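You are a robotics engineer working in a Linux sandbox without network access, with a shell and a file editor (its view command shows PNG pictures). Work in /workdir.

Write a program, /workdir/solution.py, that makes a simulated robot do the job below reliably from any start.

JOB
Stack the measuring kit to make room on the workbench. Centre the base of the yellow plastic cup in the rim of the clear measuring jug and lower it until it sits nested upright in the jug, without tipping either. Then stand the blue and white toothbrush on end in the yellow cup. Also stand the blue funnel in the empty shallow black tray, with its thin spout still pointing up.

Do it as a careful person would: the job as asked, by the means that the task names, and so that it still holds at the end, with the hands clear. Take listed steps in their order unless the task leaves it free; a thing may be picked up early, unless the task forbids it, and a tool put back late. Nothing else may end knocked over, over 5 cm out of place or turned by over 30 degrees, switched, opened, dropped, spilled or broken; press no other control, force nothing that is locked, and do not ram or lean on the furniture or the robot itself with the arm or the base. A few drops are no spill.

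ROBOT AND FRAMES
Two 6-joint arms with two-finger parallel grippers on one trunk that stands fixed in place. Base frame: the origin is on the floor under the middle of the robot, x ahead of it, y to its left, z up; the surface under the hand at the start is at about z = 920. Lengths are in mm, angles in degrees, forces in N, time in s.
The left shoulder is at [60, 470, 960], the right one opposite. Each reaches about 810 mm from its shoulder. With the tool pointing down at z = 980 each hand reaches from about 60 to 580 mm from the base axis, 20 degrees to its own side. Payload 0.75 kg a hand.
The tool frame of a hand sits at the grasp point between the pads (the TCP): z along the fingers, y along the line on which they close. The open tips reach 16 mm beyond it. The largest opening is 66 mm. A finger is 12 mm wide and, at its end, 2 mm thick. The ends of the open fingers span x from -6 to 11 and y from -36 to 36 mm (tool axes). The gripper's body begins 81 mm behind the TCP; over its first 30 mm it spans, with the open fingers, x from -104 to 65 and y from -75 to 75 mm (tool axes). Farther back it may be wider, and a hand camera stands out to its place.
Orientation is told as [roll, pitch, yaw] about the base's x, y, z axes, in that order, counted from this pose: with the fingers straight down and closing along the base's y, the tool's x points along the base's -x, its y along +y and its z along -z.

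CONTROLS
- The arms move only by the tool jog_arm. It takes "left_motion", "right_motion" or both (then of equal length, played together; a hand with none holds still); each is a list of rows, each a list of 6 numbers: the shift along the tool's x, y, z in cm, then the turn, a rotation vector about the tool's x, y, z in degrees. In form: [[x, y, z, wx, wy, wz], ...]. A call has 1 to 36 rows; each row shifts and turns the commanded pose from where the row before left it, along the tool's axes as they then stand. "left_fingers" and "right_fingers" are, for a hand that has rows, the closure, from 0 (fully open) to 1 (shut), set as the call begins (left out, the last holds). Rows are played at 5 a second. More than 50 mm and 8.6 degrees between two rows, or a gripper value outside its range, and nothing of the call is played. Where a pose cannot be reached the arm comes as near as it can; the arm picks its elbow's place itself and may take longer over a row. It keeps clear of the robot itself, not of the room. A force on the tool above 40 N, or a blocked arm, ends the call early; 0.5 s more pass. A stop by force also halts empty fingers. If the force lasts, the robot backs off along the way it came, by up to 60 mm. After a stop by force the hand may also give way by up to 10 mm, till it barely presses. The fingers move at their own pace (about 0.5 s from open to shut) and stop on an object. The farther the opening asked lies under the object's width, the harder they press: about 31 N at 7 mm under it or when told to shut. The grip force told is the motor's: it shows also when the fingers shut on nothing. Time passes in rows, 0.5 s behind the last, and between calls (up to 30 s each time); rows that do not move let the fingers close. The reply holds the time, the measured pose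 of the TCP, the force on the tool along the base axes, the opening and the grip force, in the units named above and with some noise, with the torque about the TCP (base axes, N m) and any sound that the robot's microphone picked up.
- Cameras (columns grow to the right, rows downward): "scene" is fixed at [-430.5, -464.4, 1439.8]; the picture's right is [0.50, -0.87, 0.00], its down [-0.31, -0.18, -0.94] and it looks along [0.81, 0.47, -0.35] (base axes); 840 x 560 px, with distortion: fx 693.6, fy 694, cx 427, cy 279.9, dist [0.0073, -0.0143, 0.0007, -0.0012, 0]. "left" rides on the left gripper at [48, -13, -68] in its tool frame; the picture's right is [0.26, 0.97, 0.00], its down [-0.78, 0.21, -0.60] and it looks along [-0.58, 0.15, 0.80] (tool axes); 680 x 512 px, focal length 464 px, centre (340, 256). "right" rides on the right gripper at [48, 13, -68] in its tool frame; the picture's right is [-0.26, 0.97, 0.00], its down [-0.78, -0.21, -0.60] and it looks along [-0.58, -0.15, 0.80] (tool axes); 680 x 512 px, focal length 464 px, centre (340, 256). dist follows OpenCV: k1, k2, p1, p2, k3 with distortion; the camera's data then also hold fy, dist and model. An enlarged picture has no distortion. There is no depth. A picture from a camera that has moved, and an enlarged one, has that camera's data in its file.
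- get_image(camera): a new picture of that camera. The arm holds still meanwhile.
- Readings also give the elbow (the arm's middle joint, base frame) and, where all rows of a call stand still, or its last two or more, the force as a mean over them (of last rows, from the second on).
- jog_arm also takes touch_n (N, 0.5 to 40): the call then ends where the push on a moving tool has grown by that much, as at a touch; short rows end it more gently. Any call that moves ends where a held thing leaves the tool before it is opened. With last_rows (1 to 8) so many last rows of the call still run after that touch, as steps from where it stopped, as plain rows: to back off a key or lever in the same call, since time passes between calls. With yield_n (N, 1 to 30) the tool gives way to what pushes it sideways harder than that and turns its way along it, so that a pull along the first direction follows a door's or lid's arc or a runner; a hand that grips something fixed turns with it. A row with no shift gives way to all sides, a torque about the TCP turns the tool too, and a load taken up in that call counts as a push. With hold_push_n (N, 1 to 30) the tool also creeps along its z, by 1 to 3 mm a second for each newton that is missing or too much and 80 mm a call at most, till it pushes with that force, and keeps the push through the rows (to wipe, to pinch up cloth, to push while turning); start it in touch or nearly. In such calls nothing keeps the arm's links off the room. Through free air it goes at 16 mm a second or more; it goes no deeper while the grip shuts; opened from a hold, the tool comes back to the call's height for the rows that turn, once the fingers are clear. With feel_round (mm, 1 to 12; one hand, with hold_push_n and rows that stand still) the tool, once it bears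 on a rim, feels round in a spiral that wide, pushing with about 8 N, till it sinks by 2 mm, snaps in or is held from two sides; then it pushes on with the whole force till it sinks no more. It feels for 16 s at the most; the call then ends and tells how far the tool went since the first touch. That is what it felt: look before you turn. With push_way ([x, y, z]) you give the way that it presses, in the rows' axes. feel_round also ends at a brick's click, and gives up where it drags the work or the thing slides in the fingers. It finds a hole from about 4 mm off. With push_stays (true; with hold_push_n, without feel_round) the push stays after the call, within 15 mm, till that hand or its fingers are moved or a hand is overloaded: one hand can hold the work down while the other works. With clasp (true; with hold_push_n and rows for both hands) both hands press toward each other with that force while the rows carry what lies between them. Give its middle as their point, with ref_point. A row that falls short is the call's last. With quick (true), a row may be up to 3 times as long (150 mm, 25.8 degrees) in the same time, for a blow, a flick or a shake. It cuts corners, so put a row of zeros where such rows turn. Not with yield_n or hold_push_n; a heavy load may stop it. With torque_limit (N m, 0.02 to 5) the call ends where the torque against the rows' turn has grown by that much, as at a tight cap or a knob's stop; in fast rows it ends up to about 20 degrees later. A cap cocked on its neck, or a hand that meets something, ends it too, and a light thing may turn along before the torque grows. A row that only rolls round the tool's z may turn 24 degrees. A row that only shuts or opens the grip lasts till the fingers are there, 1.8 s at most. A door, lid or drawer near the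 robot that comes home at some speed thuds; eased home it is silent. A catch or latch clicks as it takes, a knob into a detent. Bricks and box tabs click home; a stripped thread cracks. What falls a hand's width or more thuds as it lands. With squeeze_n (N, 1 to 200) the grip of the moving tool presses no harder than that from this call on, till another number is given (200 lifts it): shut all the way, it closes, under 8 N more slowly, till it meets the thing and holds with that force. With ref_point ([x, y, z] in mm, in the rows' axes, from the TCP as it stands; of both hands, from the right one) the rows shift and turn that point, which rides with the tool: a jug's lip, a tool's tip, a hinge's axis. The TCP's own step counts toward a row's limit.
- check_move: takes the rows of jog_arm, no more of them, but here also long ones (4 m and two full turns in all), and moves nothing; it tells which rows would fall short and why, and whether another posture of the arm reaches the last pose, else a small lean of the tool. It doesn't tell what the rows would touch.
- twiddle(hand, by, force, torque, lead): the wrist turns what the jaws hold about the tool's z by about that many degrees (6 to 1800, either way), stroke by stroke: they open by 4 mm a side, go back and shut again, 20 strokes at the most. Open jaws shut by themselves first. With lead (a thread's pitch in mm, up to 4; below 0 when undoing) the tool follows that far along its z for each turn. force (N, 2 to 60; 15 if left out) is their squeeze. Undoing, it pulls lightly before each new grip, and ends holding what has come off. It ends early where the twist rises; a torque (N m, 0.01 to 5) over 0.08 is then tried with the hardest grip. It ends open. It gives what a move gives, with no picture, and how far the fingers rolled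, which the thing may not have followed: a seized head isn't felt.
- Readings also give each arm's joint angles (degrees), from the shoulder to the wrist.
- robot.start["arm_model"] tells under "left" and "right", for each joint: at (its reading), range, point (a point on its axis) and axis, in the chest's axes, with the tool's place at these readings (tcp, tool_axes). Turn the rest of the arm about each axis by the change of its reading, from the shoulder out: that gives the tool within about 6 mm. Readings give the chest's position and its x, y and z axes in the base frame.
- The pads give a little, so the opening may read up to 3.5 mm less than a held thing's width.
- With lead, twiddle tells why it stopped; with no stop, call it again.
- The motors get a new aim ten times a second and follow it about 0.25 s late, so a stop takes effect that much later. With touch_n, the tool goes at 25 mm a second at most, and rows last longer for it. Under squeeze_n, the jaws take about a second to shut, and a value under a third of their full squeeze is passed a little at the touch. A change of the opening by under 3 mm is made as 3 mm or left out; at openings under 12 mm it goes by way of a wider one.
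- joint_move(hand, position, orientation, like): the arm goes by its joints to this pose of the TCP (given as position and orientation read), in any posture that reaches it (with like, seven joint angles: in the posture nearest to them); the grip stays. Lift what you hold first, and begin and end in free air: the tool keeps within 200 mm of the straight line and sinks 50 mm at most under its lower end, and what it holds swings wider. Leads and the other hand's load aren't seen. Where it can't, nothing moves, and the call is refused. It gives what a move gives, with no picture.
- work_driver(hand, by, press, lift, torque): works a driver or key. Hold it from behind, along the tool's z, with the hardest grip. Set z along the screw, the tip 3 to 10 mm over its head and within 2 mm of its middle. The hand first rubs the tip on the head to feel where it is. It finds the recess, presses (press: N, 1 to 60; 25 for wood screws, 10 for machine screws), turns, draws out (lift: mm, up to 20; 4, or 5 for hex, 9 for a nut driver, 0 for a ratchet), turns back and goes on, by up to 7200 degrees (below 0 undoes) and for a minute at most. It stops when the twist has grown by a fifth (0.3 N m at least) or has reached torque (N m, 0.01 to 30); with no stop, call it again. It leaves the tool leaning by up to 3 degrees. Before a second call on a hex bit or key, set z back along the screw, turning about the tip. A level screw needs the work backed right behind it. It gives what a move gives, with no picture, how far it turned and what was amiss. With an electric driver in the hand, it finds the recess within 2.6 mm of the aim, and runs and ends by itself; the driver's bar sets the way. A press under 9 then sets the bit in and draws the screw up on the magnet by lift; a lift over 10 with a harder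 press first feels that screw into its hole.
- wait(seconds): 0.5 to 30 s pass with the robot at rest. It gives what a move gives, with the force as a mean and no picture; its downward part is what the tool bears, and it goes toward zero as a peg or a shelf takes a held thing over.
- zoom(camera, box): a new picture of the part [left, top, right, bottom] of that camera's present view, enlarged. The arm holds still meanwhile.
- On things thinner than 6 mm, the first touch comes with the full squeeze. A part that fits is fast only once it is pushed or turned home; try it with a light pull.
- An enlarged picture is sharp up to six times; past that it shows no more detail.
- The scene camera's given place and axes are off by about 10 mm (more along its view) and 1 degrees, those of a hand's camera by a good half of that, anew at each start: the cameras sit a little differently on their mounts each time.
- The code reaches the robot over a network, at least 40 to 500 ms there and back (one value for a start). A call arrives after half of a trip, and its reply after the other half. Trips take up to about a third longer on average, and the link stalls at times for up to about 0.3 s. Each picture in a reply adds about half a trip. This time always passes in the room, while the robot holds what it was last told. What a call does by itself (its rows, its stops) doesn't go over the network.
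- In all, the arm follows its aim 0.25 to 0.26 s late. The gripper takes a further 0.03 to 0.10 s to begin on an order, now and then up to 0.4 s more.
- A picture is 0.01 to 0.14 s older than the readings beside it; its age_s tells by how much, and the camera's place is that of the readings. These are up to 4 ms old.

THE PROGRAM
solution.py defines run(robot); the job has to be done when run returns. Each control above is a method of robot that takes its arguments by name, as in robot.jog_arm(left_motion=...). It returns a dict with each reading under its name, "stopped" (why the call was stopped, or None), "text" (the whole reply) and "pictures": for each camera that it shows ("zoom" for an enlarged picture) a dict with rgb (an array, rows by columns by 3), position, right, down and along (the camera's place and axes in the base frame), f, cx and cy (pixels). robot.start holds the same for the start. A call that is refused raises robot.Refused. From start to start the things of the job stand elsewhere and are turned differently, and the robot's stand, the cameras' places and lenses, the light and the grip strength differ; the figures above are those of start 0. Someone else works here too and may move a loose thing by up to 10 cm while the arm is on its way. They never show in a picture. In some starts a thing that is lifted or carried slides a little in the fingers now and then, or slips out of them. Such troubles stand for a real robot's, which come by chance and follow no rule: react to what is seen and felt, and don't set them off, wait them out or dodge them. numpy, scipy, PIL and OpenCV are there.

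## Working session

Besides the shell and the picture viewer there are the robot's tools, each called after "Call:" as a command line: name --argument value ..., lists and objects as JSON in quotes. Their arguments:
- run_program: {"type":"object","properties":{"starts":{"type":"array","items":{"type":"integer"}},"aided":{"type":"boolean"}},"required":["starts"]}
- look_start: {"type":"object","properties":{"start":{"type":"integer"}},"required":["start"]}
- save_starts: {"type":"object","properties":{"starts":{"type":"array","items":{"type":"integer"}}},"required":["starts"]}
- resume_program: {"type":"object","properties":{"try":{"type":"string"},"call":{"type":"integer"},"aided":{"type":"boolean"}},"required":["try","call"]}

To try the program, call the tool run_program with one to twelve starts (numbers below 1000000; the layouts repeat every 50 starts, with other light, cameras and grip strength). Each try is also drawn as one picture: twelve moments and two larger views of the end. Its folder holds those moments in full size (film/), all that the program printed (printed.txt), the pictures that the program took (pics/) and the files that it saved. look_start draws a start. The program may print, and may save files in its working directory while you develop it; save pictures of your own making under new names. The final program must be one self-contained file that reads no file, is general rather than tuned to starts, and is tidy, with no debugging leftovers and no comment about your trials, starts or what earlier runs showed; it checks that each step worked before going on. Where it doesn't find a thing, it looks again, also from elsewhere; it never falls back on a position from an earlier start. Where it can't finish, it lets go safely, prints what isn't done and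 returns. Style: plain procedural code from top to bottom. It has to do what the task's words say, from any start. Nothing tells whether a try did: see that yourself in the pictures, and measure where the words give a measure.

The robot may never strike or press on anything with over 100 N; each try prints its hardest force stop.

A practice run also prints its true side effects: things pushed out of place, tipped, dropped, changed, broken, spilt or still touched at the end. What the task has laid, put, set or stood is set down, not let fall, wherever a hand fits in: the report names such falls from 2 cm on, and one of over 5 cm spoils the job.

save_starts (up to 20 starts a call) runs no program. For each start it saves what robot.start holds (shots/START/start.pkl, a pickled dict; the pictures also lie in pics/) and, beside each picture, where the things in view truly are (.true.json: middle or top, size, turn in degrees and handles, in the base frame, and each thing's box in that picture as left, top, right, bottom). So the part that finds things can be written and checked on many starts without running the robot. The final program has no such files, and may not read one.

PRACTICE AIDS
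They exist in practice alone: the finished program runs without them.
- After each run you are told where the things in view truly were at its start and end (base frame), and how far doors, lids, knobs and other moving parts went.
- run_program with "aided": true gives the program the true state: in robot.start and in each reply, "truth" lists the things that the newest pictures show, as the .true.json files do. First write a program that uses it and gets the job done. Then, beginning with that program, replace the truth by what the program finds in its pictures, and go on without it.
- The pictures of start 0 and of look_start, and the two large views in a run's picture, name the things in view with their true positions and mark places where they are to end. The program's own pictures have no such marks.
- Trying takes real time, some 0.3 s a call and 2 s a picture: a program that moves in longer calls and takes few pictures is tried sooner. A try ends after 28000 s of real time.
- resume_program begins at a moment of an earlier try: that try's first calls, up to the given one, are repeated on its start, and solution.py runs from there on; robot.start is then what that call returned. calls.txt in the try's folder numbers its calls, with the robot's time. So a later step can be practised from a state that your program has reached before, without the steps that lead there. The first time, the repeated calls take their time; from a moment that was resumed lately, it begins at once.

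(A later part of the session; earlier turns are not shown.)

Call:
run_program --starts '[17,1,3,8,10,11,12,13,14,18,19,54]' --aided true

```text
start 17: the program ran to its end; ended at 500 s after 182 calls; force stops 0; side effects: none; picture: runs/012_start17/film.png
truly, at the start (base frame, mm): plastic cup middle [431.0, -274.0, 970.0], turned 68.0 degrees; jug top [395.0, -9.0, 924.0], turned 52.0 degrees; cleaning toothbrush middle [309.0, -310.0, 928.0], turned -57.0 degrees; beaker top [431.0, -274.0, 924.0], turned 68.0 degrees; funnel middle [344.0, 499.0, 982.0], turned 9.0 degrees; draining tray top [328.0, 243.0, 922.0], turned -105.0 degrees; hex key middle [350.0, -440.0, 922.0], turned -10.0 degrees; usb stick middle [490.0, -460.0, 924.0], turned -30.0 degrees; draining tray middle [328.0, 243.0, 929.0], turned -105.0 degrees; smudged paper towel middle [374.0, -686.0, 922.0], its own corners [[278.0, -513.0, 923.0], [208.0, -782.0, 896.0], [470.0, -859.0, 923.0], [547.0, -590.0, 923.0]], 100% lying open; wet cube middle [570.0, -430.0, 939.0], turned -70.0 degrees; wet pawn middle [570.0, -350.0, 949.0], turned -90.0 degrees; silicone mat middle [418.0, -747.0, 921.0], its own corners [[270.0, -507.0, 921.0], [254.0, -976.0, 921.0], [566.0, -987.0, 921.0], [582.0, -518.0, 921.0]], 100% lying open; curing box door middle [624.0, 253.0, 1113.0], turned to 0.0 degrees (shut 0.0, open 110.0); stained paper towel middle [402.0, -790.0, 923.0], its own corners [[275.0, -643.0, 923.0], [260.0, -923.0, 923.0], [529.0, -937.0, 923.0], [544.0, -657.0, 923.0]], 100% lying open; drip tray middle [630.0, -390.0, 929.0], turned -90.0 degrees
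truly, at the end (base frame, mm): plastic cup middle [398.0, -12.0, 974.0], turned 68.0 degrees; jug top [395.0, -9.0, 924.0], turned 53.0 degrees; cleaning toothbrush middle [413.0, -1.0, 1014.0], turned 31.0 degrees; beaker top [398.0, -12.0, 928.0], turned 68.0 degrees; funnel middle [339.0, 245.0, 986.0], turned 34.0 degrees; draining tray top [328.0, 243.0, 922.0], turned -105.0 degrees; hex key middle [350.0, -440.0, 922.0], turned -10.0 degrees; usb stick middle [490.0, -460.0, 924.0], turned -30.0 degrees; draining tray middle [328.0, 243.0, 929.0], turned -105.0 degrees; smudged paper towel middle [374.0, -686.0, 922.0], its own corners [[278.0, -513.0, 923.0], [208.0, -782.0, 896.0], [470.0, -859.0, 923.0], [547.0, -590.0, 923.0]], 100% lying open; wet cube middle [570.0, -430.0, 939.0], turned -70.0 degrees; curing box door middle [624.0, 253.0, 1113.0], turned to 0.0 degrees (shut 0.0, open 110.0); wet pawn middle [570.0, -350.0, 949.0], turned -90.0 degrees; silicone mat middle [418.0, -747.0, 921.0], its own corners [[270.0, -507.0, 921.0], [254.0, -976.0, 921.0], [566.0, -987.0, 921.0], [582.0, -518.0, 921.0]], 100% lying open; tongs middle [560.0, 229.0, 935.0], turned -90.0 degrees; drip tray middle [630.0, -390.0, 929.0], turned -90.0 degrees
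truly, parts that move: curing box door turns from 0 (shut) to 110 (open) degrees: 0 at the start, 0 to 0 on the way, 0 at the end; washer start key slides from 0 (shut) to 2 (open) mm: -0 at the start, -0 to -0 on the way, -0 at the end; washer timer dial turns from 0 (shut) to 180 (open) degrees: 0 at the start, 0 to 0 on the way, 0 at the end; curing box timer dial turns from 0 (shut) to 180 (open) degrees: 0 at the start, 0 to 0 on the way, 0 at the end; curing box start key slides from 0 (shut) to 2 (open) mm: -0 at the start, -0 to -0 on the way, -0 at the end; bench scale tare button slides from 0 (shut) to 2 (open) mm: -0 at the start, -0 to -0 on the way, -0 at the end

start 1: the program ran to its end; ended at 317 s after 147 calls; force stops 0; side effects: none; picture: runs/012_start1/film.png
truly, at the start (base frame, mm): plastic cup middle [406.0, -346.0, 970.0], turned -2.0 degrees; cleaning toothbrush middle [309.0, -407.0, 928.0], turned -97.0 degrees; beaker top [406.0, -346.0, 924.0], turned -2.0 degrees; funnel middle [424.0, 325.0, 982.0], turned -25.0 degrees; draining tray top [427.0, 121.0, 922.0], turned -103.0 degrees; hex key middle [350.0, -540.0, 922.0], turned -10.0 degrees; usb stick middle [490.0, -560.0, 924.0], turned -30.0 degrees; wet pawn middle [570.0, -450.0, 949.0], turned -90.0 degrees; wet cube middle [570.0, -530.0, 939.0], turned -70.0 degrees; washer start key middle [619.0, -325.0, 966.0], slid to -0.0 (shut 0.0, open 2.0); smudged paper towel middle [374.0, -786.0, 922.0], its own corners [[278.0, -613.0, 923.0], [208.0, -882.0, 896.0], [470.0, -959.0, 923.0], [547.0, -690.0, 923.0]], 100% lying open; drip tray middle [630.0, -490.0, 929.0], turned -90.0 degrees; washer timer dial middle [608.0, -255.0, 966.0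], turned to 0.0 degrees (shut 0.0, open 180.0); wet tower middle [670.0, -530.0, 960.0], turned -30.0 degrees; measuring jug middle [440.0, -104.0, 992.0], turned -87.0 degrees; wet bracket middle [670.0, -450.0, 946.0], turned -50.0 degrees
truly, at the end (base frame, mm): plastic cup middle [432.0, -86.0, 974.0], turned -3.0 degrees; jug top [439.0, -89.0, 924.0], turned -87.0 degrees; cleaning toothbrush middle [452.0, -72.0, 1022.0], turned 31.0 degrees; beaker top [432.0, -86.0, 928.0], turned -3.0 degrees; funnel middle [432.0, 114.0, 986.0], turned -62.0 degrees; hex key middle [350.0, -540.0, 922.0], turned -10.0 degrees; usb stick middle [490.0, -560.0, 924.0], turned -30.0 degrees; wet pawn middle [570.0, -450.0, 949.0], turned -90.0 degrees; wet cube middle [570.0, -530.0, 939.0], turned -70.0 degrees; washer start key middle [619.0, -325.0, 966.0], slid to -0.0 (shut 0.0, open 2.0); measuring jug middle [440.0, -104.0, 992.0], turned -87.0 degrees; washer timer dial middle [608.0, -255.0, 966.0], turned to 0.0 degrees (shut 0.0, open 180.0); drip tray middle [630.0, -490.0, 929.0], turned -90.0 degrees
truly, parts that move: washer start key slides from 0 (shut) to 2 (open) mm: -0 at the start, -0 to -0 on the way, -0 at the end; washer timer dial turns from 0 (shut) to 180 (open) degrees: 0 at the start, 0 to 0 on the way, 0 at the end; curing box door turns from 0 (shut) to 110 (open) degrees: 0 at the start, 0 to 0 on the way, 0 at the end; curing box start key slides from 0 (shut) to 2 (open) mm: -0 at the start, -0 to -0 on the way, -0 at the end; curing box timer dial turns from 0 (shut) to 180 (open) degrees: 0 at the start, 0 to 0 on the way, 0 at the end; bench scale tare button slides from 0 (shut) to 2 (open) mm: -0 at the start, -0 to -0 on the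 way, -0 at the end

start 3: the program ran to its end; ended at 253 s after 124 calls; force stops 0; side effects: none; picture: runs/012_start3/film.png
truly, at the start (base frame, mm): plastic cup middle [437.0, -271.0, 970.0], turned -119.0 degrees; jug top [357.0, -50.0, 924.0], turned 105.0 degrees; cleaning toothbrush middle [313.0, -267.0, 928.0], turned -120.0 degrees; beaker top [437.0, -271.0, 924.0], turned -119.0 degrees; funnel middle [378.0, 418.0, 982.0], turned -114.0 degrees; draining tray top [335.0, 221.0, 922.0], turned 88.0 degrees; hex key middle [350.0, -440.0, 922.0], turned -10.0 degrees; usb stick middle [490.0, -460.0, 924.0], turned -30.0 degrees; smudged paper towel middle [374.0, -686.0, 922.0], its own corners [[278.0, -513.0, 923.0], [208.0, -782.0, 896.0], [470.0, -859.0, 923.0], [547.0, -590.0, 923.0]], 100% lying open; draining tray middle [335.0, 221.0, 929.0], turned 88.0 degrees; wet cube middle [570.0, -430.0, 939.0], turned -70.0 degrees; wet pawn middle [570.0, -350.0, 949.0], turned -90.0 degrees; silicone mat middle [418.0, -747.0, 921.0], its own corners [[270.0, -507.0, 921.0], [254.0, -976.0, 921.0], [566.0, -987.0, 921.0], [582.0, -518.0, 921.0]], 100% lying open; curing box door middle [624.0, 253.0, 1113.0], turned to 0.0 degrees (shut 0.0, open 110.0); stained paper towel middle [402.0, -790.0, 923.0], its own corners [[275.0, -643.0, 923.0], [260.0, -923.0, 923.0], [529.0, -937.0, 923.0], [544.0, -657.0, 923.0]], 100% lying open; drip tray middle [630.0, -390.0, 929.0], turned -90.0 degrees
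truly, at the end (base frame, mm): plastic cup middle [347.0, -49.0, 974.0], turned -110.0 degrees; jug top [357.0, -50.0, 924.0], turned 105.0 degrees; cleaning toothbrush middle [365.0, -33.0, 1022.0], turned 38.0 degrees; beaker top [347.0, -49.0, 928.0], turned -110.0 degrees; funnel middle [330.0, 214.0, 986.0], turned -139.0 degrees; hex key middle [350.0, -440.0, 922.0], turned -10.0 degrees; usb stick middle [490.0, -460.0, 924.0], turned -30.0 degrees; draining tray middle [335.0, 221.0, 929.0], turned 88.0 degrees; smudged paper towel middle [374.0, -686.0, 922.0], its own corners [[278.0, -513.0, 923.0], [208.0, -782.0, 896.0], [470.0, -859.0, 923.0], [547.0, -590.0, 923.0]], 100% lying open; wet cube middle [570.0, -430.0, 939.0], turned -70.0 degrees; curing box door middle [624.0, 253.0, 1113.0], turned to 0.0 degrees (shut 0.0, open 110.0); wet pawn middle [570.0, -350.0, 949.0], turned -90.0 degrees; silicone mat middle [418.0, -747.0, 921.0], its own corners [[270.0, -507.0, 921.0], [254.0, -976.0, 921.0], [566.0, -987.0, 921.0], [582.0, -518.0, 921.0]], 100% lying open; tongs middle [560.0, 229.0, 935.0], turned -90.0 degrees
truly, parts that move: curing box door turns from 0 (shut) to 110 (open) degrees: 0 at the start, 0 to 0 on the way, 0 at the end; washer timer dial turns from 0 (shut) to 180 (open) degrees: 0 at the start, 0 to 0 on the way, 0 at the end; washer start key slides from 0 (shut) to 2 (open) mm: -0 at the start, -0 to -0 on the way, -0 at the end; curing box timer dial turns from 0 (shut) to 180 (open) degrees: 0 at the start, 0 to 0 on the way, 0 at the end; curing box start key slides from 0 (shut) to 2 (open) mm: -0 at the start, -0 to -0 on the way, -0 at the end; bench scale tare button slides from 0 (shut) to 2 (open) mm: -0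 at the start, -0 to -0 on the way, -0 at the end

start 8: the program ran to its end; ended at 292 s after 143 calls; force stops 0; side effects: none; picture: runs/012_start8/film.png
truly, at the start (base frame, mm): plastic cup middle [492.0, -274.0, 970.0], turned -72.0 degrees; cleaning toothbrush middle [342.0, -338.0, 928.0], turned 114.0 degrees; beaker top [492.0, -274.0, 924.0], turned -72.0 degrees; funnel middle [421.0, 475.0, 982.0], turned 172.0 degrees; draining tray top [362.0, 217.0, 922.0], turned -30.0 degrees; hex key middle [350.0, -490.0, 922.0], turned -10.0 degrees; usb stick middle [490.0, -510.0, 924.0], turned -30.0 degrees; wet cube middle [570.0, -480.0, 939.0], turned -70.0 degrees; draining tray middle [362.0, 217.0, 929.0], turned -30.0 degrees; wet pawn middle [570.0, -400.0, 949.0], turned -90.0 degrees; smudged paper towel middle [374.0, -736.0, 922.0], its own corners [[278.0, -563.0, 923.0], [208.0, -832.0, 896.0], [470.0, -909.0, 923.0], [547.0, -640.0, 923.0]], 100% lying open; drip tray middle [630.0, -440.0, 929.0], turned -90.0 degrees; silicone mat middle [418.0, -797.0, 921.0], its own corners [[270.0, -557.0, 921.0], [254.0, -1026.0, 921.0], [566.0, -1037.0, 921.0], [582.0, -568.0, 921.0]], 100% lying open; curing box door middle [624.0, 203.0, 1113.0], turned to 0.0 degrees (shut 0.0, open 110.0); wet tower middle [670.0, -480.0, 960.0], turned -30.0 degrees; wet bracket middle [670.0, -400.0, 946.0], turned -50.0 degrees
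truly, at the end (base frame, mm): plastic cup middle [356.0, -32.0, 974.0], turned -59.0 degrees; jug top [361.0, -30.0, 924.0], turned 156.0 degrees; cleaning toothbrush middle [374.0, -15.0, 1022.0], turned 48.0 degrees; beaker top [356.0, -32.0, 928.0], turned -59.0 degrees; funnel middle [360.0, 222.0, 986.0], turned 111.0 degrees; draining tray top [362.0, 217.0, 922.0], turned -30.0 degrees; hex key middle [350.0, -490.0, 922.0], turned -10.0 degrees; usb stick middle [490.0, -510.0, 924.0], turned -30.0 degrees; draining tray middle [362.0, 217.0, 929.0], turned -30.0 degrees; wet pawn middle [570.0, -400.0, 949.0], turned -90.0 degrees; wet cube middle [570.0, -480.0, 939.0], turned -70.0 degrees; smudged paper towel middle [374.0, -736.0, 922.0], its own corners [[278.0, -563.0, 923.0], [208.0, -832.0, 896.0], [470.0, -909.0, 923.0], [547.0, -640.0, 923.0]], 100% lying open; curing box door middle [624.0, 203.0, 1113.0], turned to 0.0 degrees (shut 0.0, open 110.0); washer start key middle [619.0, -275.0, 966.0], slid to -0.0 (shut 0.0, open 2.0); drip tray middle [630.0, -440.0, 929.0], turned -90.0 degrees
truly, parts that move: curing box door turns from 0 (shut) to 110 (open) degrees: 0 at the start, 0 to 0 on the way, 0 at the end; washer start key slides from 0 (shut) to 2 (open) mm: -0 at the start, -0 to -0 on the way, -0 at the end; washer timer dial turns from 0 (shut) to 180 (open) degrees: 0 at the start, 0 to 0 on the way, 0 at the end; curing box timer dial turns from 0 (shut) to 180 (open) degrees: 0 at the start, 0 to 0 on the way, 0 at the end; curing box start key slides from 0 (shut) to 2 (open) mm: -0 at the start, -0 to -0 on the way, -0 at the end; bench scale tare button slides from 0 (shut) to 2 (open) mm: -0 at the start, -0 to -0 on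 the way, -0 at the end

start 10: the program ran to its end; ended at 286 s after 132 calls; force stops 0; side effects: none; picture: runs/012_start10/film.png
truly, at the start (base frame, mm): plastic cup middle [450.0, -270.0, 970.0], turned -90.0 degrees; cleaning toothbrush middle [383.0, -394.0, 928.0], turned -139.0 degrees; beaker top [450.0, -270.0, 924.0], turned -90.0 degrees; funnel middle [480.0, 487.0, 982.0], turned 142.0 degrees; draining tray top [367.0, 113.0, 922.0], turned 79.0 degrees; hex key middle [350.0, -490.0, 922.0], turned -10.0 degrees; usb stick middle [490.0, -510.0, 924.0], turned -30.0 degrees; wet cube middle [570.0, -480.0, 939.0], turned -70.0 degrees; wet pawn middle [570.0, -400.0, 949.0], turned -90.0 degrees; smudged paper towel middle [374.0, -736.0, 922.0], its own corners [[278.0, -563.0, 923.0], [208.0, -832.0, 896.0], [470.0, -909.0, 923.0], [547.0, -640.0, 923.0]], 100% lying open; measuring jug middle [389.0, -124.0, 992.0], turned -90.0 degrees; drip tray middle [630.0, -440.0, 929.0], turned -90.0 degrees; silicone mat middle [418.0, -797.0, 921.0], its own corners [[270.0, -557.0, 921.0], [254.0, -1026.0, 921.0], [566.0, -1037.0, 921.0], [582.0, -568.0, 921.0]], 100% lying open; curing box door middle [624.0, 203.0, 1113.0], turned to 0.0 degrees (shut 0.0, open 110.0); wet tower middle [670.0, -480.0, 960.0], turned -30.0 degrees; draining tray middle [367.0, 113.0, 929.0], turned 79.0 degrees
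truly, at the end (base frame, mm): plastic cup middle [381.0, -107.0, 974.0], turned -100.0 degrees; jug top [389.0, -109.0, 924.0], turned -90.0 degrees; cleaning toothbrush middle [403.0, -96.0, 1022.0], turned 10.0 degrees; funnel middle [374.0, 117.0, 986.0], turned 39.0 degrees; hex key middle [350.0, -490.0, 922.0], turned -10.0 degrees; usb stick middle [490.0, -510.0, 924.0], turned -30.0 degrees; wet cube middle [570.0, -480.0, 939.0], turned -70.0 degrees; wet pawn middle [570.0, -400.0, 949.0], turned -90.0 degrees; measuring jug middle [389.0, -124.0, 992.0], turned -90.0 degrees; smudged paper towel middle [374.0, -736.0, 922.0], its own corners [[278.0, -563.0, 923.0], [208.0, -832.0, 896.0], [470.0, -909.0, 923.0], [547.0, -640.0, 923.0]], 100% lying open; curing box door middle [624.0, 203.0, 1113.0], turned to 0.0 degrees (shut 0.0, open 110.0); drip tray middle [630.0, -440.0, 929.0], turned -90.0 degrees; washer start key middle [619.0, -275.0, 966.0], slid to -0.0 (shut 0.0, open 2.0)
truly, parts that move: curing box door turns from 0 (shut) to 110 (open) degrees: 0 at the start, 0 to 0 on the way, 0 at the end; washer start key slides from 0 (shut) to 2 (open) mm: -0 at the start, -0 to -0 on the way, -0 at the end; washer timer dial turns from 0 (shut) to 180 (open) degrees: 0 at the start, 0 to 0 on the way, 0 at the end; curing box timer dial turns from 0 (shut) to 180 (open) degrees: 0 at the start, 0 to 0 on the way, 0 at the end; curing box start key slides from 0 (shut) to 2 (open) mm: -0 at the start, -0 to -0 on the way, -0 at the end; bench scale tare button slides from 0 (shut) to 2 (open) mm: -0 at the start, -0 to -0 on the way, -0 at the end

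start 11: the program ran to its end; ended at 291 s after 142 calls; force stops 0; side effects: none; picture: runs/012_start11/film.png
truly, at the start (base frame, mm): plastic cup middle [447.0, -359.0, 970.0], turned 131.0 degrees; jug top [343.0, -91.0, 924.0], turned 43.0 degrees; cleaning toothbrush middle [326.0, -345.0, 928.0], turned -71.0 degrees; funnel middle [453.0, 459.0, 982.0], turned 172.0 degrees; draining tray top [342.0, 157.0, 922.0], turned -10.0 degrees; hex key middle [350.0, -490.0, 922.0], turned -10.0 degrees; usb stick middle [490.0, -510.0, 924.0], turned -30.0 degrees; wet cube middle [570.0, -480.0, 939.0], turned -70.0 degrees; wet pawn middle [570.0, -400.0, 949.0], turned -90.0 degrees; smudged paper towel middle [374.0, -736.0, 922.0], its own corners [[278.0, -563.0, 923.0], [208.0, -832.0, 896.0], [470.0, -909.0, 923.0], [547.0, -640.0, 923.0]], 100% lying open; draining tray middle [342.0, 157.0, 929.0], turned -10.0 degrees; drip tray middle [630.0, -440.0, 929.0], turned -90.0 degrees; washer start key middle [619.0, -275.0, 966.0], slid to -0.0 (shut 0.0, open 2.0); measuring jug middle [354.0, -81.0, 992.0], turned 43.0 degrees; silicone mat middle [418.0, -797.0, 921.0], its own corners [[270.0, -557.0, 921.0], [254.0, -1026.0, 921.0], [566.0, -1037.0, 921.0], [582.0, -568.0, 921.0]], 100% lying open; curing box door middle [624.0, 203.0, 1113.0], turned to 0.0 degrees (shut 0.0, open 110.0)
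truly, at the end (base frame, mm): plastic cup middle [341.0, -95.0, 974.0], turned 143.0 degrees; jug top [343.0, -91.0, 924.0], turned 43.0 degrees; cleaning toothbrush middle [358.0, -107.0, 1013.0], turned -30.0 degrees; beaker top [341.0, -95.0, 928.0], turned 143.0 degrees; funnel middle [338.0, 160.0, 986.0], turned 127.0 degrees; hex key middle [350.0, -490.0, 922.0], turned -10.0 degrees; usb stick middle [490.0, -510.0, 924.0], turned -30.0 degrees; wet cube middle [570.0, -480.0, 939.0], turned -70.0 degrees; wet pawn middle [570.0, -400.0, 949.0], turned -90.0 degrees; draining tray middle [342.0, 157.0, 929.0], turned -10.0 degrees; smudged paper towel middle [374.0, -736.0, 922.0], its own corners [[278.0, -563.0, 923.0], [208.0, -832.0, 896.0], [470.0, -909.0, 923.0], [547.0, -640.0, 923.0]], 100% lying open; curing box door middle [624.0, 203.0, 1113.0], turned to 0.0 degrees (shut 0.0, open 110.0); measuring jug middle [354.0, -81.0, 992.0], turned 43.0 degrees; drip tray middle [630.0, -440.0, 929.0], turned -90.0 degrees; washer start key middle [619.0, -275.0, 966.0], slid to -0.0 (shut 0.0, open 2.0)
truly, parts that move: washer start key slides from 0 (shut) to 2 (open) mm: -0 at the start, -0 to -0 on the way, -0 at the end; curing box door turns from 0 (shut) to 110 (open) degrees: 0 at the start, 0 to 0 on the way, 0 at the end; washer timer dial turns from 0 (shut) to 180 (open) degrees: 0 at the start, 0 to 0 on the way, 0 at the end; curing box timer dial turns from 0 (shut) to 180 (open) degrees: 0 at the start, 0 to 0 on the way, 0 at the end; curing box start key slides from 0 (shut) to 2 (open) mm: -0 at the start, -0 to -0 on the way, -0 at the end; bench scale tare button slides from 0 (shut) to 2 (open) mm: -0 at the start, -0 to -0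 on the way, -0 at the end

start 12: the program ran to its end; ended at 274 s after 130 calls; force stops 0; side effects: none; picture: runs/012_start12/film.png
truly, at the start (base frame, mm): plastic cup middle [341.0, -299.0, 970.0], turned -144.0 degrees; jug top [399.0, -94.0, 924.0], turned 57.0 degrees; cleaning toothbrush middle [402.0, -393.0, 928.0], turned 173.0 degrees; beaker top [341.0, -299.0, 924.0], turned -144.0 degrees; funnel middle [382.0, 388.0, 982.0], turned -146.0 degrees; hex key middle [350.0, -490.0, 922.0], turned -10.0 degrees; usb stick middle [490.0, -510.0, 924.0], turned -30.0 degrees; wet cube middle [570.0, -480.0, 939.0], turned -70.0 degrees; wet pawn middle [570.0, -400.0, 949.0], turned -90.0 degrees; smudged paper towel middle [374.0, -736.0, 922.0], its own corners [[278.0, -563.0, 923.0], [208.0, -832.0, 896.0], [470.0, -909.0, 923.0], [547.0, -640.0, 923.0]], 100% lying open; drip tray middle [630.0, -440.0, 929.0], turned -90.0 degrees; draining tray middle [419.0, 156.0, 929.0], turned 70.0 degrees; silicone mat middle [418.0, -797.0, 921.0], its own corners [[270.0, -557.0, 921.0], [254.0, -1026.0, 921.0], [566.0, -1037.0, 921.0], [582.0, -568.0, 921.0]], 100% lying open; curing box door middle [624.0, 203.0, 1113.0], turned to 0.0 degrees (shut 0.0, open 110.0); wet tower middle [670.0, -480.0, 960.0], turned -30.0 degrees; measuring jug middle [407.0, -82.0, 992.0], turned 57.0 degrees
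truly, at the end (base frame, mm): plastic cup middle [393.0, -93.0, 974.0], turned -146.0 degrees; jug top [399.0, -94.0, 924.0], turned 57.0 degrees; cleaning toothbrush middle [414.0, -81.0, 1022.0], turned 18.0 degrees; beaker top [393.0, -93.0, 928.0], turned -146.0 degrees; funnel middle [414.0, 160.0, 986.0], turned 145.0 degrees; hex key middle [350.0, -490.0, 922.0], turned -10.0 degrees; usb stick middle [490.0, -510.0, 924.0], turned -30.0 degrees; wet cube middle [570.0, -480.0, 939.0], turned -70.0 degrees; wet pawn middle [570.0, -400.0, 949.0], turned -90.0 degrees; curing box door middle [624.0, 203.0, 1113.0], turned to 0.0 degrees (shut 0.0, open 110.0); smudged paper towel middle [374.0, -736.0, 922.0], its own corners [[278.0, -563.0, 923.0], [208.0, -832.0, 896.0], [470.0, -909.0, 923.0], [547.0, -640.0, 923.0]], 100% lying open; draining tray middle [419.0, 156.0, 929.0], turned 70.0 degrees; measuring jug middle [407.0, -82.0, 992.0], turned 57.0 degrees; washer start key middle [619.0, -275.0, 966.0], slid to -0.0 (shut 0.0, open 2.0); drip tray middle [630.0, -440.0, 929.0], turned -90.0 degrees
truly, parts that move: curing box door turns from 0 (shut) to 110 (open) degrees: 0 at the start, 0 to 0 on the way, 0 at the end; washer start key slides from 0 (shut) to 2 (open) mm: -0 at the start, -0 to -0 on the way, -0 at the end; washer timer dial turns from 0 (shut) to 180 (open) degrees: 0 at the start, 0 to 0 on the way, 0 at the end; curing box timer dial turns from 0 (shut) to 180 (open) degrees: 0 at the start, 0 to 0 on the way, 0 at the end; curing box start key slides from 0 (shut) to 2 (open) mm: -0 at the start, -0 to -0 on the way, -0 at the end; bench scale tare button slides from 0 (shut) to 2 (open) mm: -0 at the start, -0 to -0 on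 the way, -0 at the end

start 13: the program ran to its end; ended at 255 s after 132 calls; force stops 0; side effects: none; picture: runs/012_start13/film.png
truly, at the start (base frame, mm): plastic cup middle [502.0, -355.0, 970.0], turned -74.0 degrees; jug top [427.0, -103.0, 924.0], turned 123.0 degrees; cleaning toothbrush middle [370.0, -320.0, 928.0], turned -54.0 degrees; beaker top [502.0, -355.0, 924.0], turned -74.0 degrees; funnel middle [394.0, 440.0, 982.0], turned -121.0 degrees; hex key middle [400.0, -440.0, 922.0], turned -10.0 degrees; usb stick middle [540.0, -460.0, 924.0], turned -30.0 degrees; smudged paper towel middle [424.0, -686.0, 922.0], its own corners [[328.0, -513.0, 923.0], [258.0, -782.0, 896.0], [520.0, -859.0, 923.0], [597.0, -590.0, 923.0]], 100% lying open; wet cube middle [620.0, -430.0, 939.0], turned -70.0 degrees; draining tray middle [425.0, 169.0, 929.0], turned -119.0 degrees; silicone mat middle [468.0, -747.0, 921.0], its own corners [[320.0, -507.0, 921.0], [304.0, -976.0, 921.0], [616.0, -987.0, 921.0], [632.0, -518.0, 921.0]], 100% lying open; wet pawn middle [620.0, -350.0, 949.0], turned -90.0 degrees; stained paper towel middle [452.0, -790.0, 923.0], its own corners [[325.0, -643.0, 923.0], [310.0, -923.0, 923.0], [579.0, -937.0, 923.0], [594.0, -657.0, 923.0]], 100% lying open; measuring jug middle [419.0, -91.0, 992.0], turned 123.0 degrees; curing box door middle [674.0, 253.0, 1113.0], turned to 0.0 degrees (shut 0.0, open 110.0); tongs middle [610.0, 229.0, 935.0], turned -90.0 degrees
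truly, at the end (base frame, mm): plastic cup middle [418.0, -97.0, 974.0], turned -66.0 degrees; jug top [427.0, -103.0, 924.0], turned 123.0 degrees; cleaning toothbrush middle [422.0, -121.0, 1011.0], turned -71.0 degrees; beaker top [418.0, -97.0, 928.0], turned -66.0 degrees; funnel middle [419.0, 162.0, 986.0], turned -124.0 degrees; hex key middle [400.0, -440.0, 922.0], turned -10.0 degrees; usb stick middle [540.0, -460.0, 924.0], turned -30.0 degrees; smudged paper towel middle [424.0, -686.0, 922.0], its own corners [[328.0, -513.0, 923.0], [258.0, -782.0, 896.0], [520.0, -859.0, 923.0], [597.0, -590.0, 923.0]], 100% lying open; draining tray middle [425.0, 169.0, 929.0], turned -119.0 degrees; wet cube middle [620.0, -430.0, 939.0], turned -70.0 degrees; curing box door middle [674.0, 253.0, 1113.0], turned to 0.0 degrees (shut 0.0, open 110.0); measuring jug middle [419.0, -91.0, 992.0], turned 123.0 degrees
truly, parts that move: curing box door turns from 0 (shut) to 110 (open) degrees: 0 at the start, 0 to 0 on the way, 0 at the end; washer timer dial turns from 0 (shut) to 180 (open) degrees: 0 at the start, 0 to 0 on the way, 0 at the end; washer start key slides from 0 (shut) to 2 (open) mm: -0 at the start, -0 to -0 on the way, -0 at the end; curing box timer dial turns from 0 (shut) to 180 (open) degrees: 0 at the start, 0 to 0 on the way, 0 at the end; curing box start key slides from 0 (shut) to 2 (open) mm: -0 at the start, -0 to -0 on the way, -0 at the end

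start 14: the program ran to its end; ended at 320 s after 164 calls; force stops 0; side effects: none; picture: runs/012_start14/film.png
truly, at the start (base frame, mm): plastic cup middle [484.0, -288.0, 970.0], turned -115.0 degrees; jug top [407.0, -71.0, 924.0], turned -118.0 degrees; cleaning toothbrush middle [328.0, -365.0, 928.0], turned -163.0 degrees; beaker top [484.0, -288.0, 924.0], turned -115.0 degrees; funnel middle [513.0, 431.0, 982.0], turned 24.0 degrees; draining tray top [369.0, 161.0, 922.0], turned -58.0 degrees; hex key middle [350.0, -490.0, 922.0], turned -10.0 degrees; usb stick middle [490.0, -510.0, 924.0], turned -30.0 degrees; wet cube middle [570.0, -480.0, 939.0], turned -70.0 degrees; wet pawn middle [570.0, -400.0, 949.0], turned -90.0 degrees; smudged paper towel middle [374.0, -736.0, 922.0], its own corners [[278.0, -563.0, 923.0], [208.0, -832.0, 896.0], [470.0, -909.0, 923.0], [547.0, -640.0, 923.0]], 100% lying open; draining tray middle [369.0, 161.0, 929.0], turned -58.0 degrees; drip tray middle [630.0, -440.0, 929.0], turned -90.0 degrees; washer start key middle [619.0, -275.0, 966.0], slid to -0.0 (shut 0.0, open 2.0); silicone mat middle [418.0, -797.0, 921.0], its own corners [[270.0, -557.0, 921.0], [254.0, -1026.0, 921.0], [566.0, -1037.0, 921.0], [582.0, -568.0, 921.0]], 100% lying open; curing box door middle [624.0, 203.0, 1113.0], turned to 0.0 degrees (shut 0.0, open 110.0)
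truly, at the end (base frame, mm): plastic cup middle [401.0, -70.0, 974.0], turned -112.0 degrees; jug top [407.0, -71.0, 924.0], turned -117.0 degrees; cleaning toothbrush middle [412.0, -47.0, 1022.0], turned 58.0 degrees; beaker top [401.0, -70.0, 928.0], turned -112.0 degrees; funnel middle [375.0, 157.0, 986.0], turned -17.0 degrees; hex key middle [350.0, -490.0, 922.0], turned -10.0 degrees; usb stick middle [490.0, -510.0, 924.0], turned -30.0 degrees; wet cube middle [570.0, -480.0, 939.0], turned -70.0 degrees; wet pawn middle [570.0, -400.0, 949.0], turned -90.0 degrees; draining tray middle [369.0, 161.0, 929.0], turned -58.0 degrees; smudged paper towel middle [374.0, -736.0, 922.0], its own corners [[278.0, -563.0, 923.0], [208.0, -832.0, 896.0], [470.0, -909.0, 923.0], [547.0, -640.0, 923.0]], 100% lying open; curing box door middle [624.0, 203.0, 1113.0], turned to 0.0 degrees (shut 0.0, open 110.0); washer start key middle [619.0, -275.0, 966.0], slid to -0.0 (shut 0.0, open 2.0); drip tray middle [630.0, -440.0, 929.0], turned -90.0 degrees
truly, parts that move: washer start key slides from 0 (shut) to 2 (open) mm: -0 at the start, -0 to -0 on the way, -0 at the end; curing box door turns from 0 (shut) to 110 (open) degrees: 0 at the start, 0 to 0 on the way, 0 at the end; washer timer dial turns from 0 (shut) to 180 (open) degrees: 0 at the start, 0 to 0 on the way, 0 at the end; curing box timer dial turns from 0 (shut) to 180 (open) degrees: 0 at the start, 0 to 0 on the way, 0 at the end; curing box start key slides from 0 (shut) to 2 (open) mm: -0 at the start, -0 to -0 on the way, -0 at the end; bench scale tare button slides from 0 (shut) to 2 (open) mm: -0 at the start, -0 to -0 on the way, -0 at the end

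start 18: the program ran to its end; ended at 319 s after 153 calls; force stops 0; side effects: none; picture: runs/012_start18/film.png
truly, at the start (base frame, mm): plastic cup middle [323.0, -284.0, 970.0], turned 176.0 degrees; jug top [427.0, -71.0, 924.0], turned 75.0 degrees; cleaning toothbrush middle [340.0, -397.0, 928.0], turned -156.0 degrees; beaker top [323.0, -284.0, 924.0], turned 176.0 degrees; funnel middle [401.0, 387.0, 982.0], turned 47.0 degrees; hex key middle [350.0, -490.0, 922.0], turned -10.0 degrees; usb stick middle [490.0, -510.0, 924.0], turned -30.0 degrees; wet cube middle [570.0, -480.0, 939.0], turned -70.0 degrees; wet pawn middle [570.0, -400.0, 949.0], turned -90.0 degrees; smudged paper towel middle [374.0, -736.0, 922.0], its own corners [[278.0, -563.0, 923.0], [208.0, -832.0, 896.0], [470.0, -909.0, 923.0], [547.0, -640.0, 923.0]], 100% lying open; draining tray middle [349.0, 156.0, 929.0], turned -80.0 degrees; drip tray middle [630.0, -440.0, 929.0], turned -90.0 degrees; silicone mat middle [418.0, -797.0, 921.0], its own corners [[270.0, -557.0, 921.0], [254.0, -1026.0, 921.0], [566.0, -1037.0, 921.0], [582.0, -568.0, 921.0]], 100% lying open; washer start key middle [619.0, -275.0, 966.0], slid to -0.0 (shut 0.0, open 2.0); curing box door middle [624.0, 203.0, 1113.0], turned to 0.0 degrees (shut 0.0, open 110.0); wet tower middle [670.0, -480.0, 960.0], turned -30.0 degrees
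truly, at the end (base frame, mm): plastic cup middle [420.0, -68.0, 974.0], turned 167.0 degrees; jug top [427.0, -71.0, 924.0], turned 75.0 degrees; cleaning toothbrush middle [440.0, -54.0, 1022.0], turned 19.0 degrees; funnel middle [352.0, 162.0, 986.0], turned 59.0 degrees; hex key middle [350.0, -490.0, 922.0], turned -10.0 degrees; usb stick middle [490.0, -510.0, 924.0], turned -30.0 degrees; wet pawn middle [570.0, -400.0, 949.0], turned -90.0 degrees; wet cube middle [570.0, -480.0, 939.0], turned -70.0 degrees; draining tray middle [349.0, 156.0, 929.0], turned -80.0 degrees; curing box door middle [624.0, 203.0, 1113.0], turned to 0.0 degrees (shut 0.0, open 110.0); smudged paper towel middle [374.0, -736.0, 922.0], its own corners [[278.0, -563.0, 923.0], [208.0, -832.0, 896.0], [470.0, -909.0, 923.0], [547.0, -640.0, 923.0]], 100% lying open; washer start key middle [619.0, -275.0, 966.0], slid to -0.0 (shut 0.0, open 2.0); drip tray middle [630.0, -440.0, 929.0], turned -90.0 degrees
truly, parts that move: washer start key slides from 0 (shut) to 2 (open) mm: -0 at the start, -0 to -0 on the way, -0 at the end; curing box door turns from 0 (shut) to 110 (open) degrees: 0 at the start, 0 to 0 on the way, 0 at the end; washer timer dial turns from 0 (shut) to 180 (open) degrees: 0 at the start, 0 to 0 on the way, 0 at the end; curing box timer dial turns from 0 (shut) to 180 (open) degrees: 0 at the start, 0 to 0 on the way, 0 at the end; curing box start key slides from 0 (shut) to 2 (open) mm: -0 at the start, -0 to -0 on the way, -0 at the end; bench scale tare button slides from 0 (shut) to 2 (open) mm: -0 at the start, -0 to -0 on the way, -0 at the end

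start 19: the program ran to its end; ended at 265 s after 133 calls; force stops 0; side effects: none; picture: runs/012_start19/film.png
truly, at the start (base frame, mm): plastic cup middle [487.0, -283.0, 970.0], turned -16.0 degrees; cleaning toothbrush middle [396.0, -389.0, 928.0], turned 171.0 degrees; beaker top [487.0, -283.0, 924.0], turned -16.0 degrees; funnel middle [545.0, 448.0, 982.0], turned -150.0 degrees; draining tray top [401.0, 230.0, 922.0], turned 41.0 degrees; hex key middle [400.0, -490.0, 922.0], turned -10.0 degrees; usb stick middle [540.0, -510.0, 924.0], turned -30.0 degrees; draining tray middle [401.0, 230.0, 929.0], turned 41.0 degrees; smudged paper towel middle [424.0, -736.0, 922.0], its own corners [[328.0, -563.0, 923.0], [258.0, -832.0, 896.0], [520.0, -909.0, 923.0], [597.0, -640.0, 923.0]], 100% lying open; wet cube middle [620.0, -480.0, 939.0], turned -70.0 degrees; wet pawn middle [620.0, -400.0, 949.0], turned -90.0 degrees; silicone mat middle [468.0, -797.0, 921.0], its own corners [[320.0, -557.0, 921.0], [304.0, -1026.0, 921.0], [616.0, -1037.0, 921.0], [632.0, -568.0, 921.0]], 100% lying open; drip tray middle [680.0, -440.0, 929.0], turned -90.0 degrees
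truly, at the end (base frame, mm): plastic cup middle [380.0, -50.0, 974.0], turned -13.0 degrees; jug top [387.0, -44.0, 924.0], turned 166.0 degrees; cleaning toothbrush middle [400.0, -35.0, 1022.0], turned 29.0 degrees; beaker top [380.0, -50.0, 928.0], turned -13.0 degrees; funnel middle [394.0, 228.0, 986.0], turned -180.0 degrees; draining tray top [401.0, 230.0, 922.0], turned 41.0 degrees; hex key middle [400.0, -490.0, 922.0], turned -10.0 degrees; draining tray middle [401.0, 230.0, 929.0], turned 41.0 degrees; usb stick middle [540.0, -510.0, 924.0], turned -30.0 degrees; wet pawn middle [620.0, -400.0, 949.0], turned -90.0 degrees; wet cube middle [620.0, -480.0, 939.0], turned -70.0 degrees; smudged paper towel middle [424.0, -736.0, 922.0], its own corners [[328.0, -563.0, 923.0], [258.0, -832.0, 896.0], [520.0, -909.0, 923.0], [597.0, -640.0, 923.0]], 100% lying open
truly, parts that move: washer timer dial turns from 0 (shut) to 180 (open) degrees: 0 at the start, 0 to 0 on the way, 0 at the end; washer start key slides from 0 (shut) to 2 (open) mm: -0 at the start, -0 to -0 on the way, -0 at the end; curing box door turns from 0 (shut) to 110 (open) degrees: 0 at the start, 0 to 0 on the way, 0 at the end; curing box timer dial turns from 0 (shut) to 180 (open) degrees: 0 at the start, 0 to 0 on the way, 0 at the end; curing box start key slides from 0 (shut) to 2 (open) mm: -0 at the start, -0 to -0 on the way, -0 at the end; bench scale tare button slides from 0 (shut) to 2 (open) mm: -0 at the start, -0 to -0 on the way, -0 at the end

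start 54: the program ran to its end; ended at 254 s after 128 calls; force stops 0; side effects: none; picture: runs/012_start54/film.png
truly, at the start (base frame, mm): plastic cup middle [326.0, -302.0, 970.0], turned 65.0 degrees; jug top [408.0, -73.0, 924.0], turned -86.0 degrees; cleaning toothbrush middle [319.0, -426.0, 928.0], turned 173.0 degrees; beaker top [326.0, -302.0, 924.0], turned 65.0 degrees; funnel middle [409.0, 386.0, 982.0], turned 149.0 degrees; draining tray top [387.0, 108.0, 922.0], turned -172.0 degrees; hex key middle [350.0, -540.0, 922.0], turned -10.0 degrees; usb stick middle [490.0, -560.0, 924.0], turned -30.0 degrees; wet pawn middle [570.0, -450.0, 949.0], turned -90.0 degrees; wet cube middle [570.0, -530.0, 939.0], turned -70.0 degrees; washer start key middle [619.0, -325.0, 966.0], slid to -0.0 (shut 0.0, open 2.0); smudged paper towel middle [374.0, -786.0, 922.0], its own corners [[278.0, -613.0, 923.0], [208.0, -882.0, 896.0], [470.0, -959.0, 923.0], [547.0, -690.0, 923.0]], 100% lying open; drip tray middle [630.0, -490.0, 929.0], turned -90.0 degrees; wet tower middle [670.0, -530.0, 960.0], turned -30.0 degrees; wet bracket middle [670.0, -450.0, 946.0], turned -50.0 degrees; measuring jug middle [409.0, -88.0, 992.0], turned -86.0 degrees
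truly, at the end (base frame, mm): plastic cup middle [402.0, -71.0, 974.0], turned 63.0 degrees; jug top [408.0, -73.0, 924.0], turned -85.0 degrees; cleaning toothbrush middle [422.0, -58.0, 1021.0], turned 14.0 degrees; beaker top [402.0, -71.0, 928.0], turned 63.0 degrees; funnel middle [383.0, 111.0, 986.0], turned 150.0 degrees; draining tray top [387.0, 108.0, 922.0], turned -172.0 degrees; hex key middle [350.0, -540.0, 922.0], turned -10.0 degrees; usb stick middle [490.0, -560.0, 924.0], turned -30.0 degrees; wet pawn middle [570.0, -450.0, 949.0], turned -90.0 degrees; wet cube middle [570.0, -530.0, 939.0], turned -70.0 degrees; washer start key middle [619.0, -325.0, 966.0], slid to -0.0 (shut 0.0, open 2.0); drip tray middle [630.0, -490.0, 929.0], turned -90.0 degrees; washer timer dial middle [608.0, -255.0, 966.0], turned to 0.0 degrees (shut 0.0, open 180.0)
truly, parts that move: washer start key slides from 0 (shut) to 2 (open) mm: -0 at the start, -0 to -0 on the way, -0 at the end; washer timer dial turns from 0 (shut) to 180 (open) degrees: 0 at the start, 0 to 0 on the way, 0 at the end; curing box door turns from 0 (shut) to 110 (open) degrees: 0 at the start, 0 to 0 on the way, 0 at the end; curing box start key slides from 0 (shut) to 2 (open) mm: -0 at the start, -0 to -0 on the way, -0 at the end; curing box timer dial turns from 0 (shut) to 180 (open) degrees: 0 at the start, 0 to 0 on the way, 0 at the end; bench scale tare button slides from 0 (shut) to 2 (open) mm: -0 at the start, -0 to -0 on the way, -0 at the end
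```

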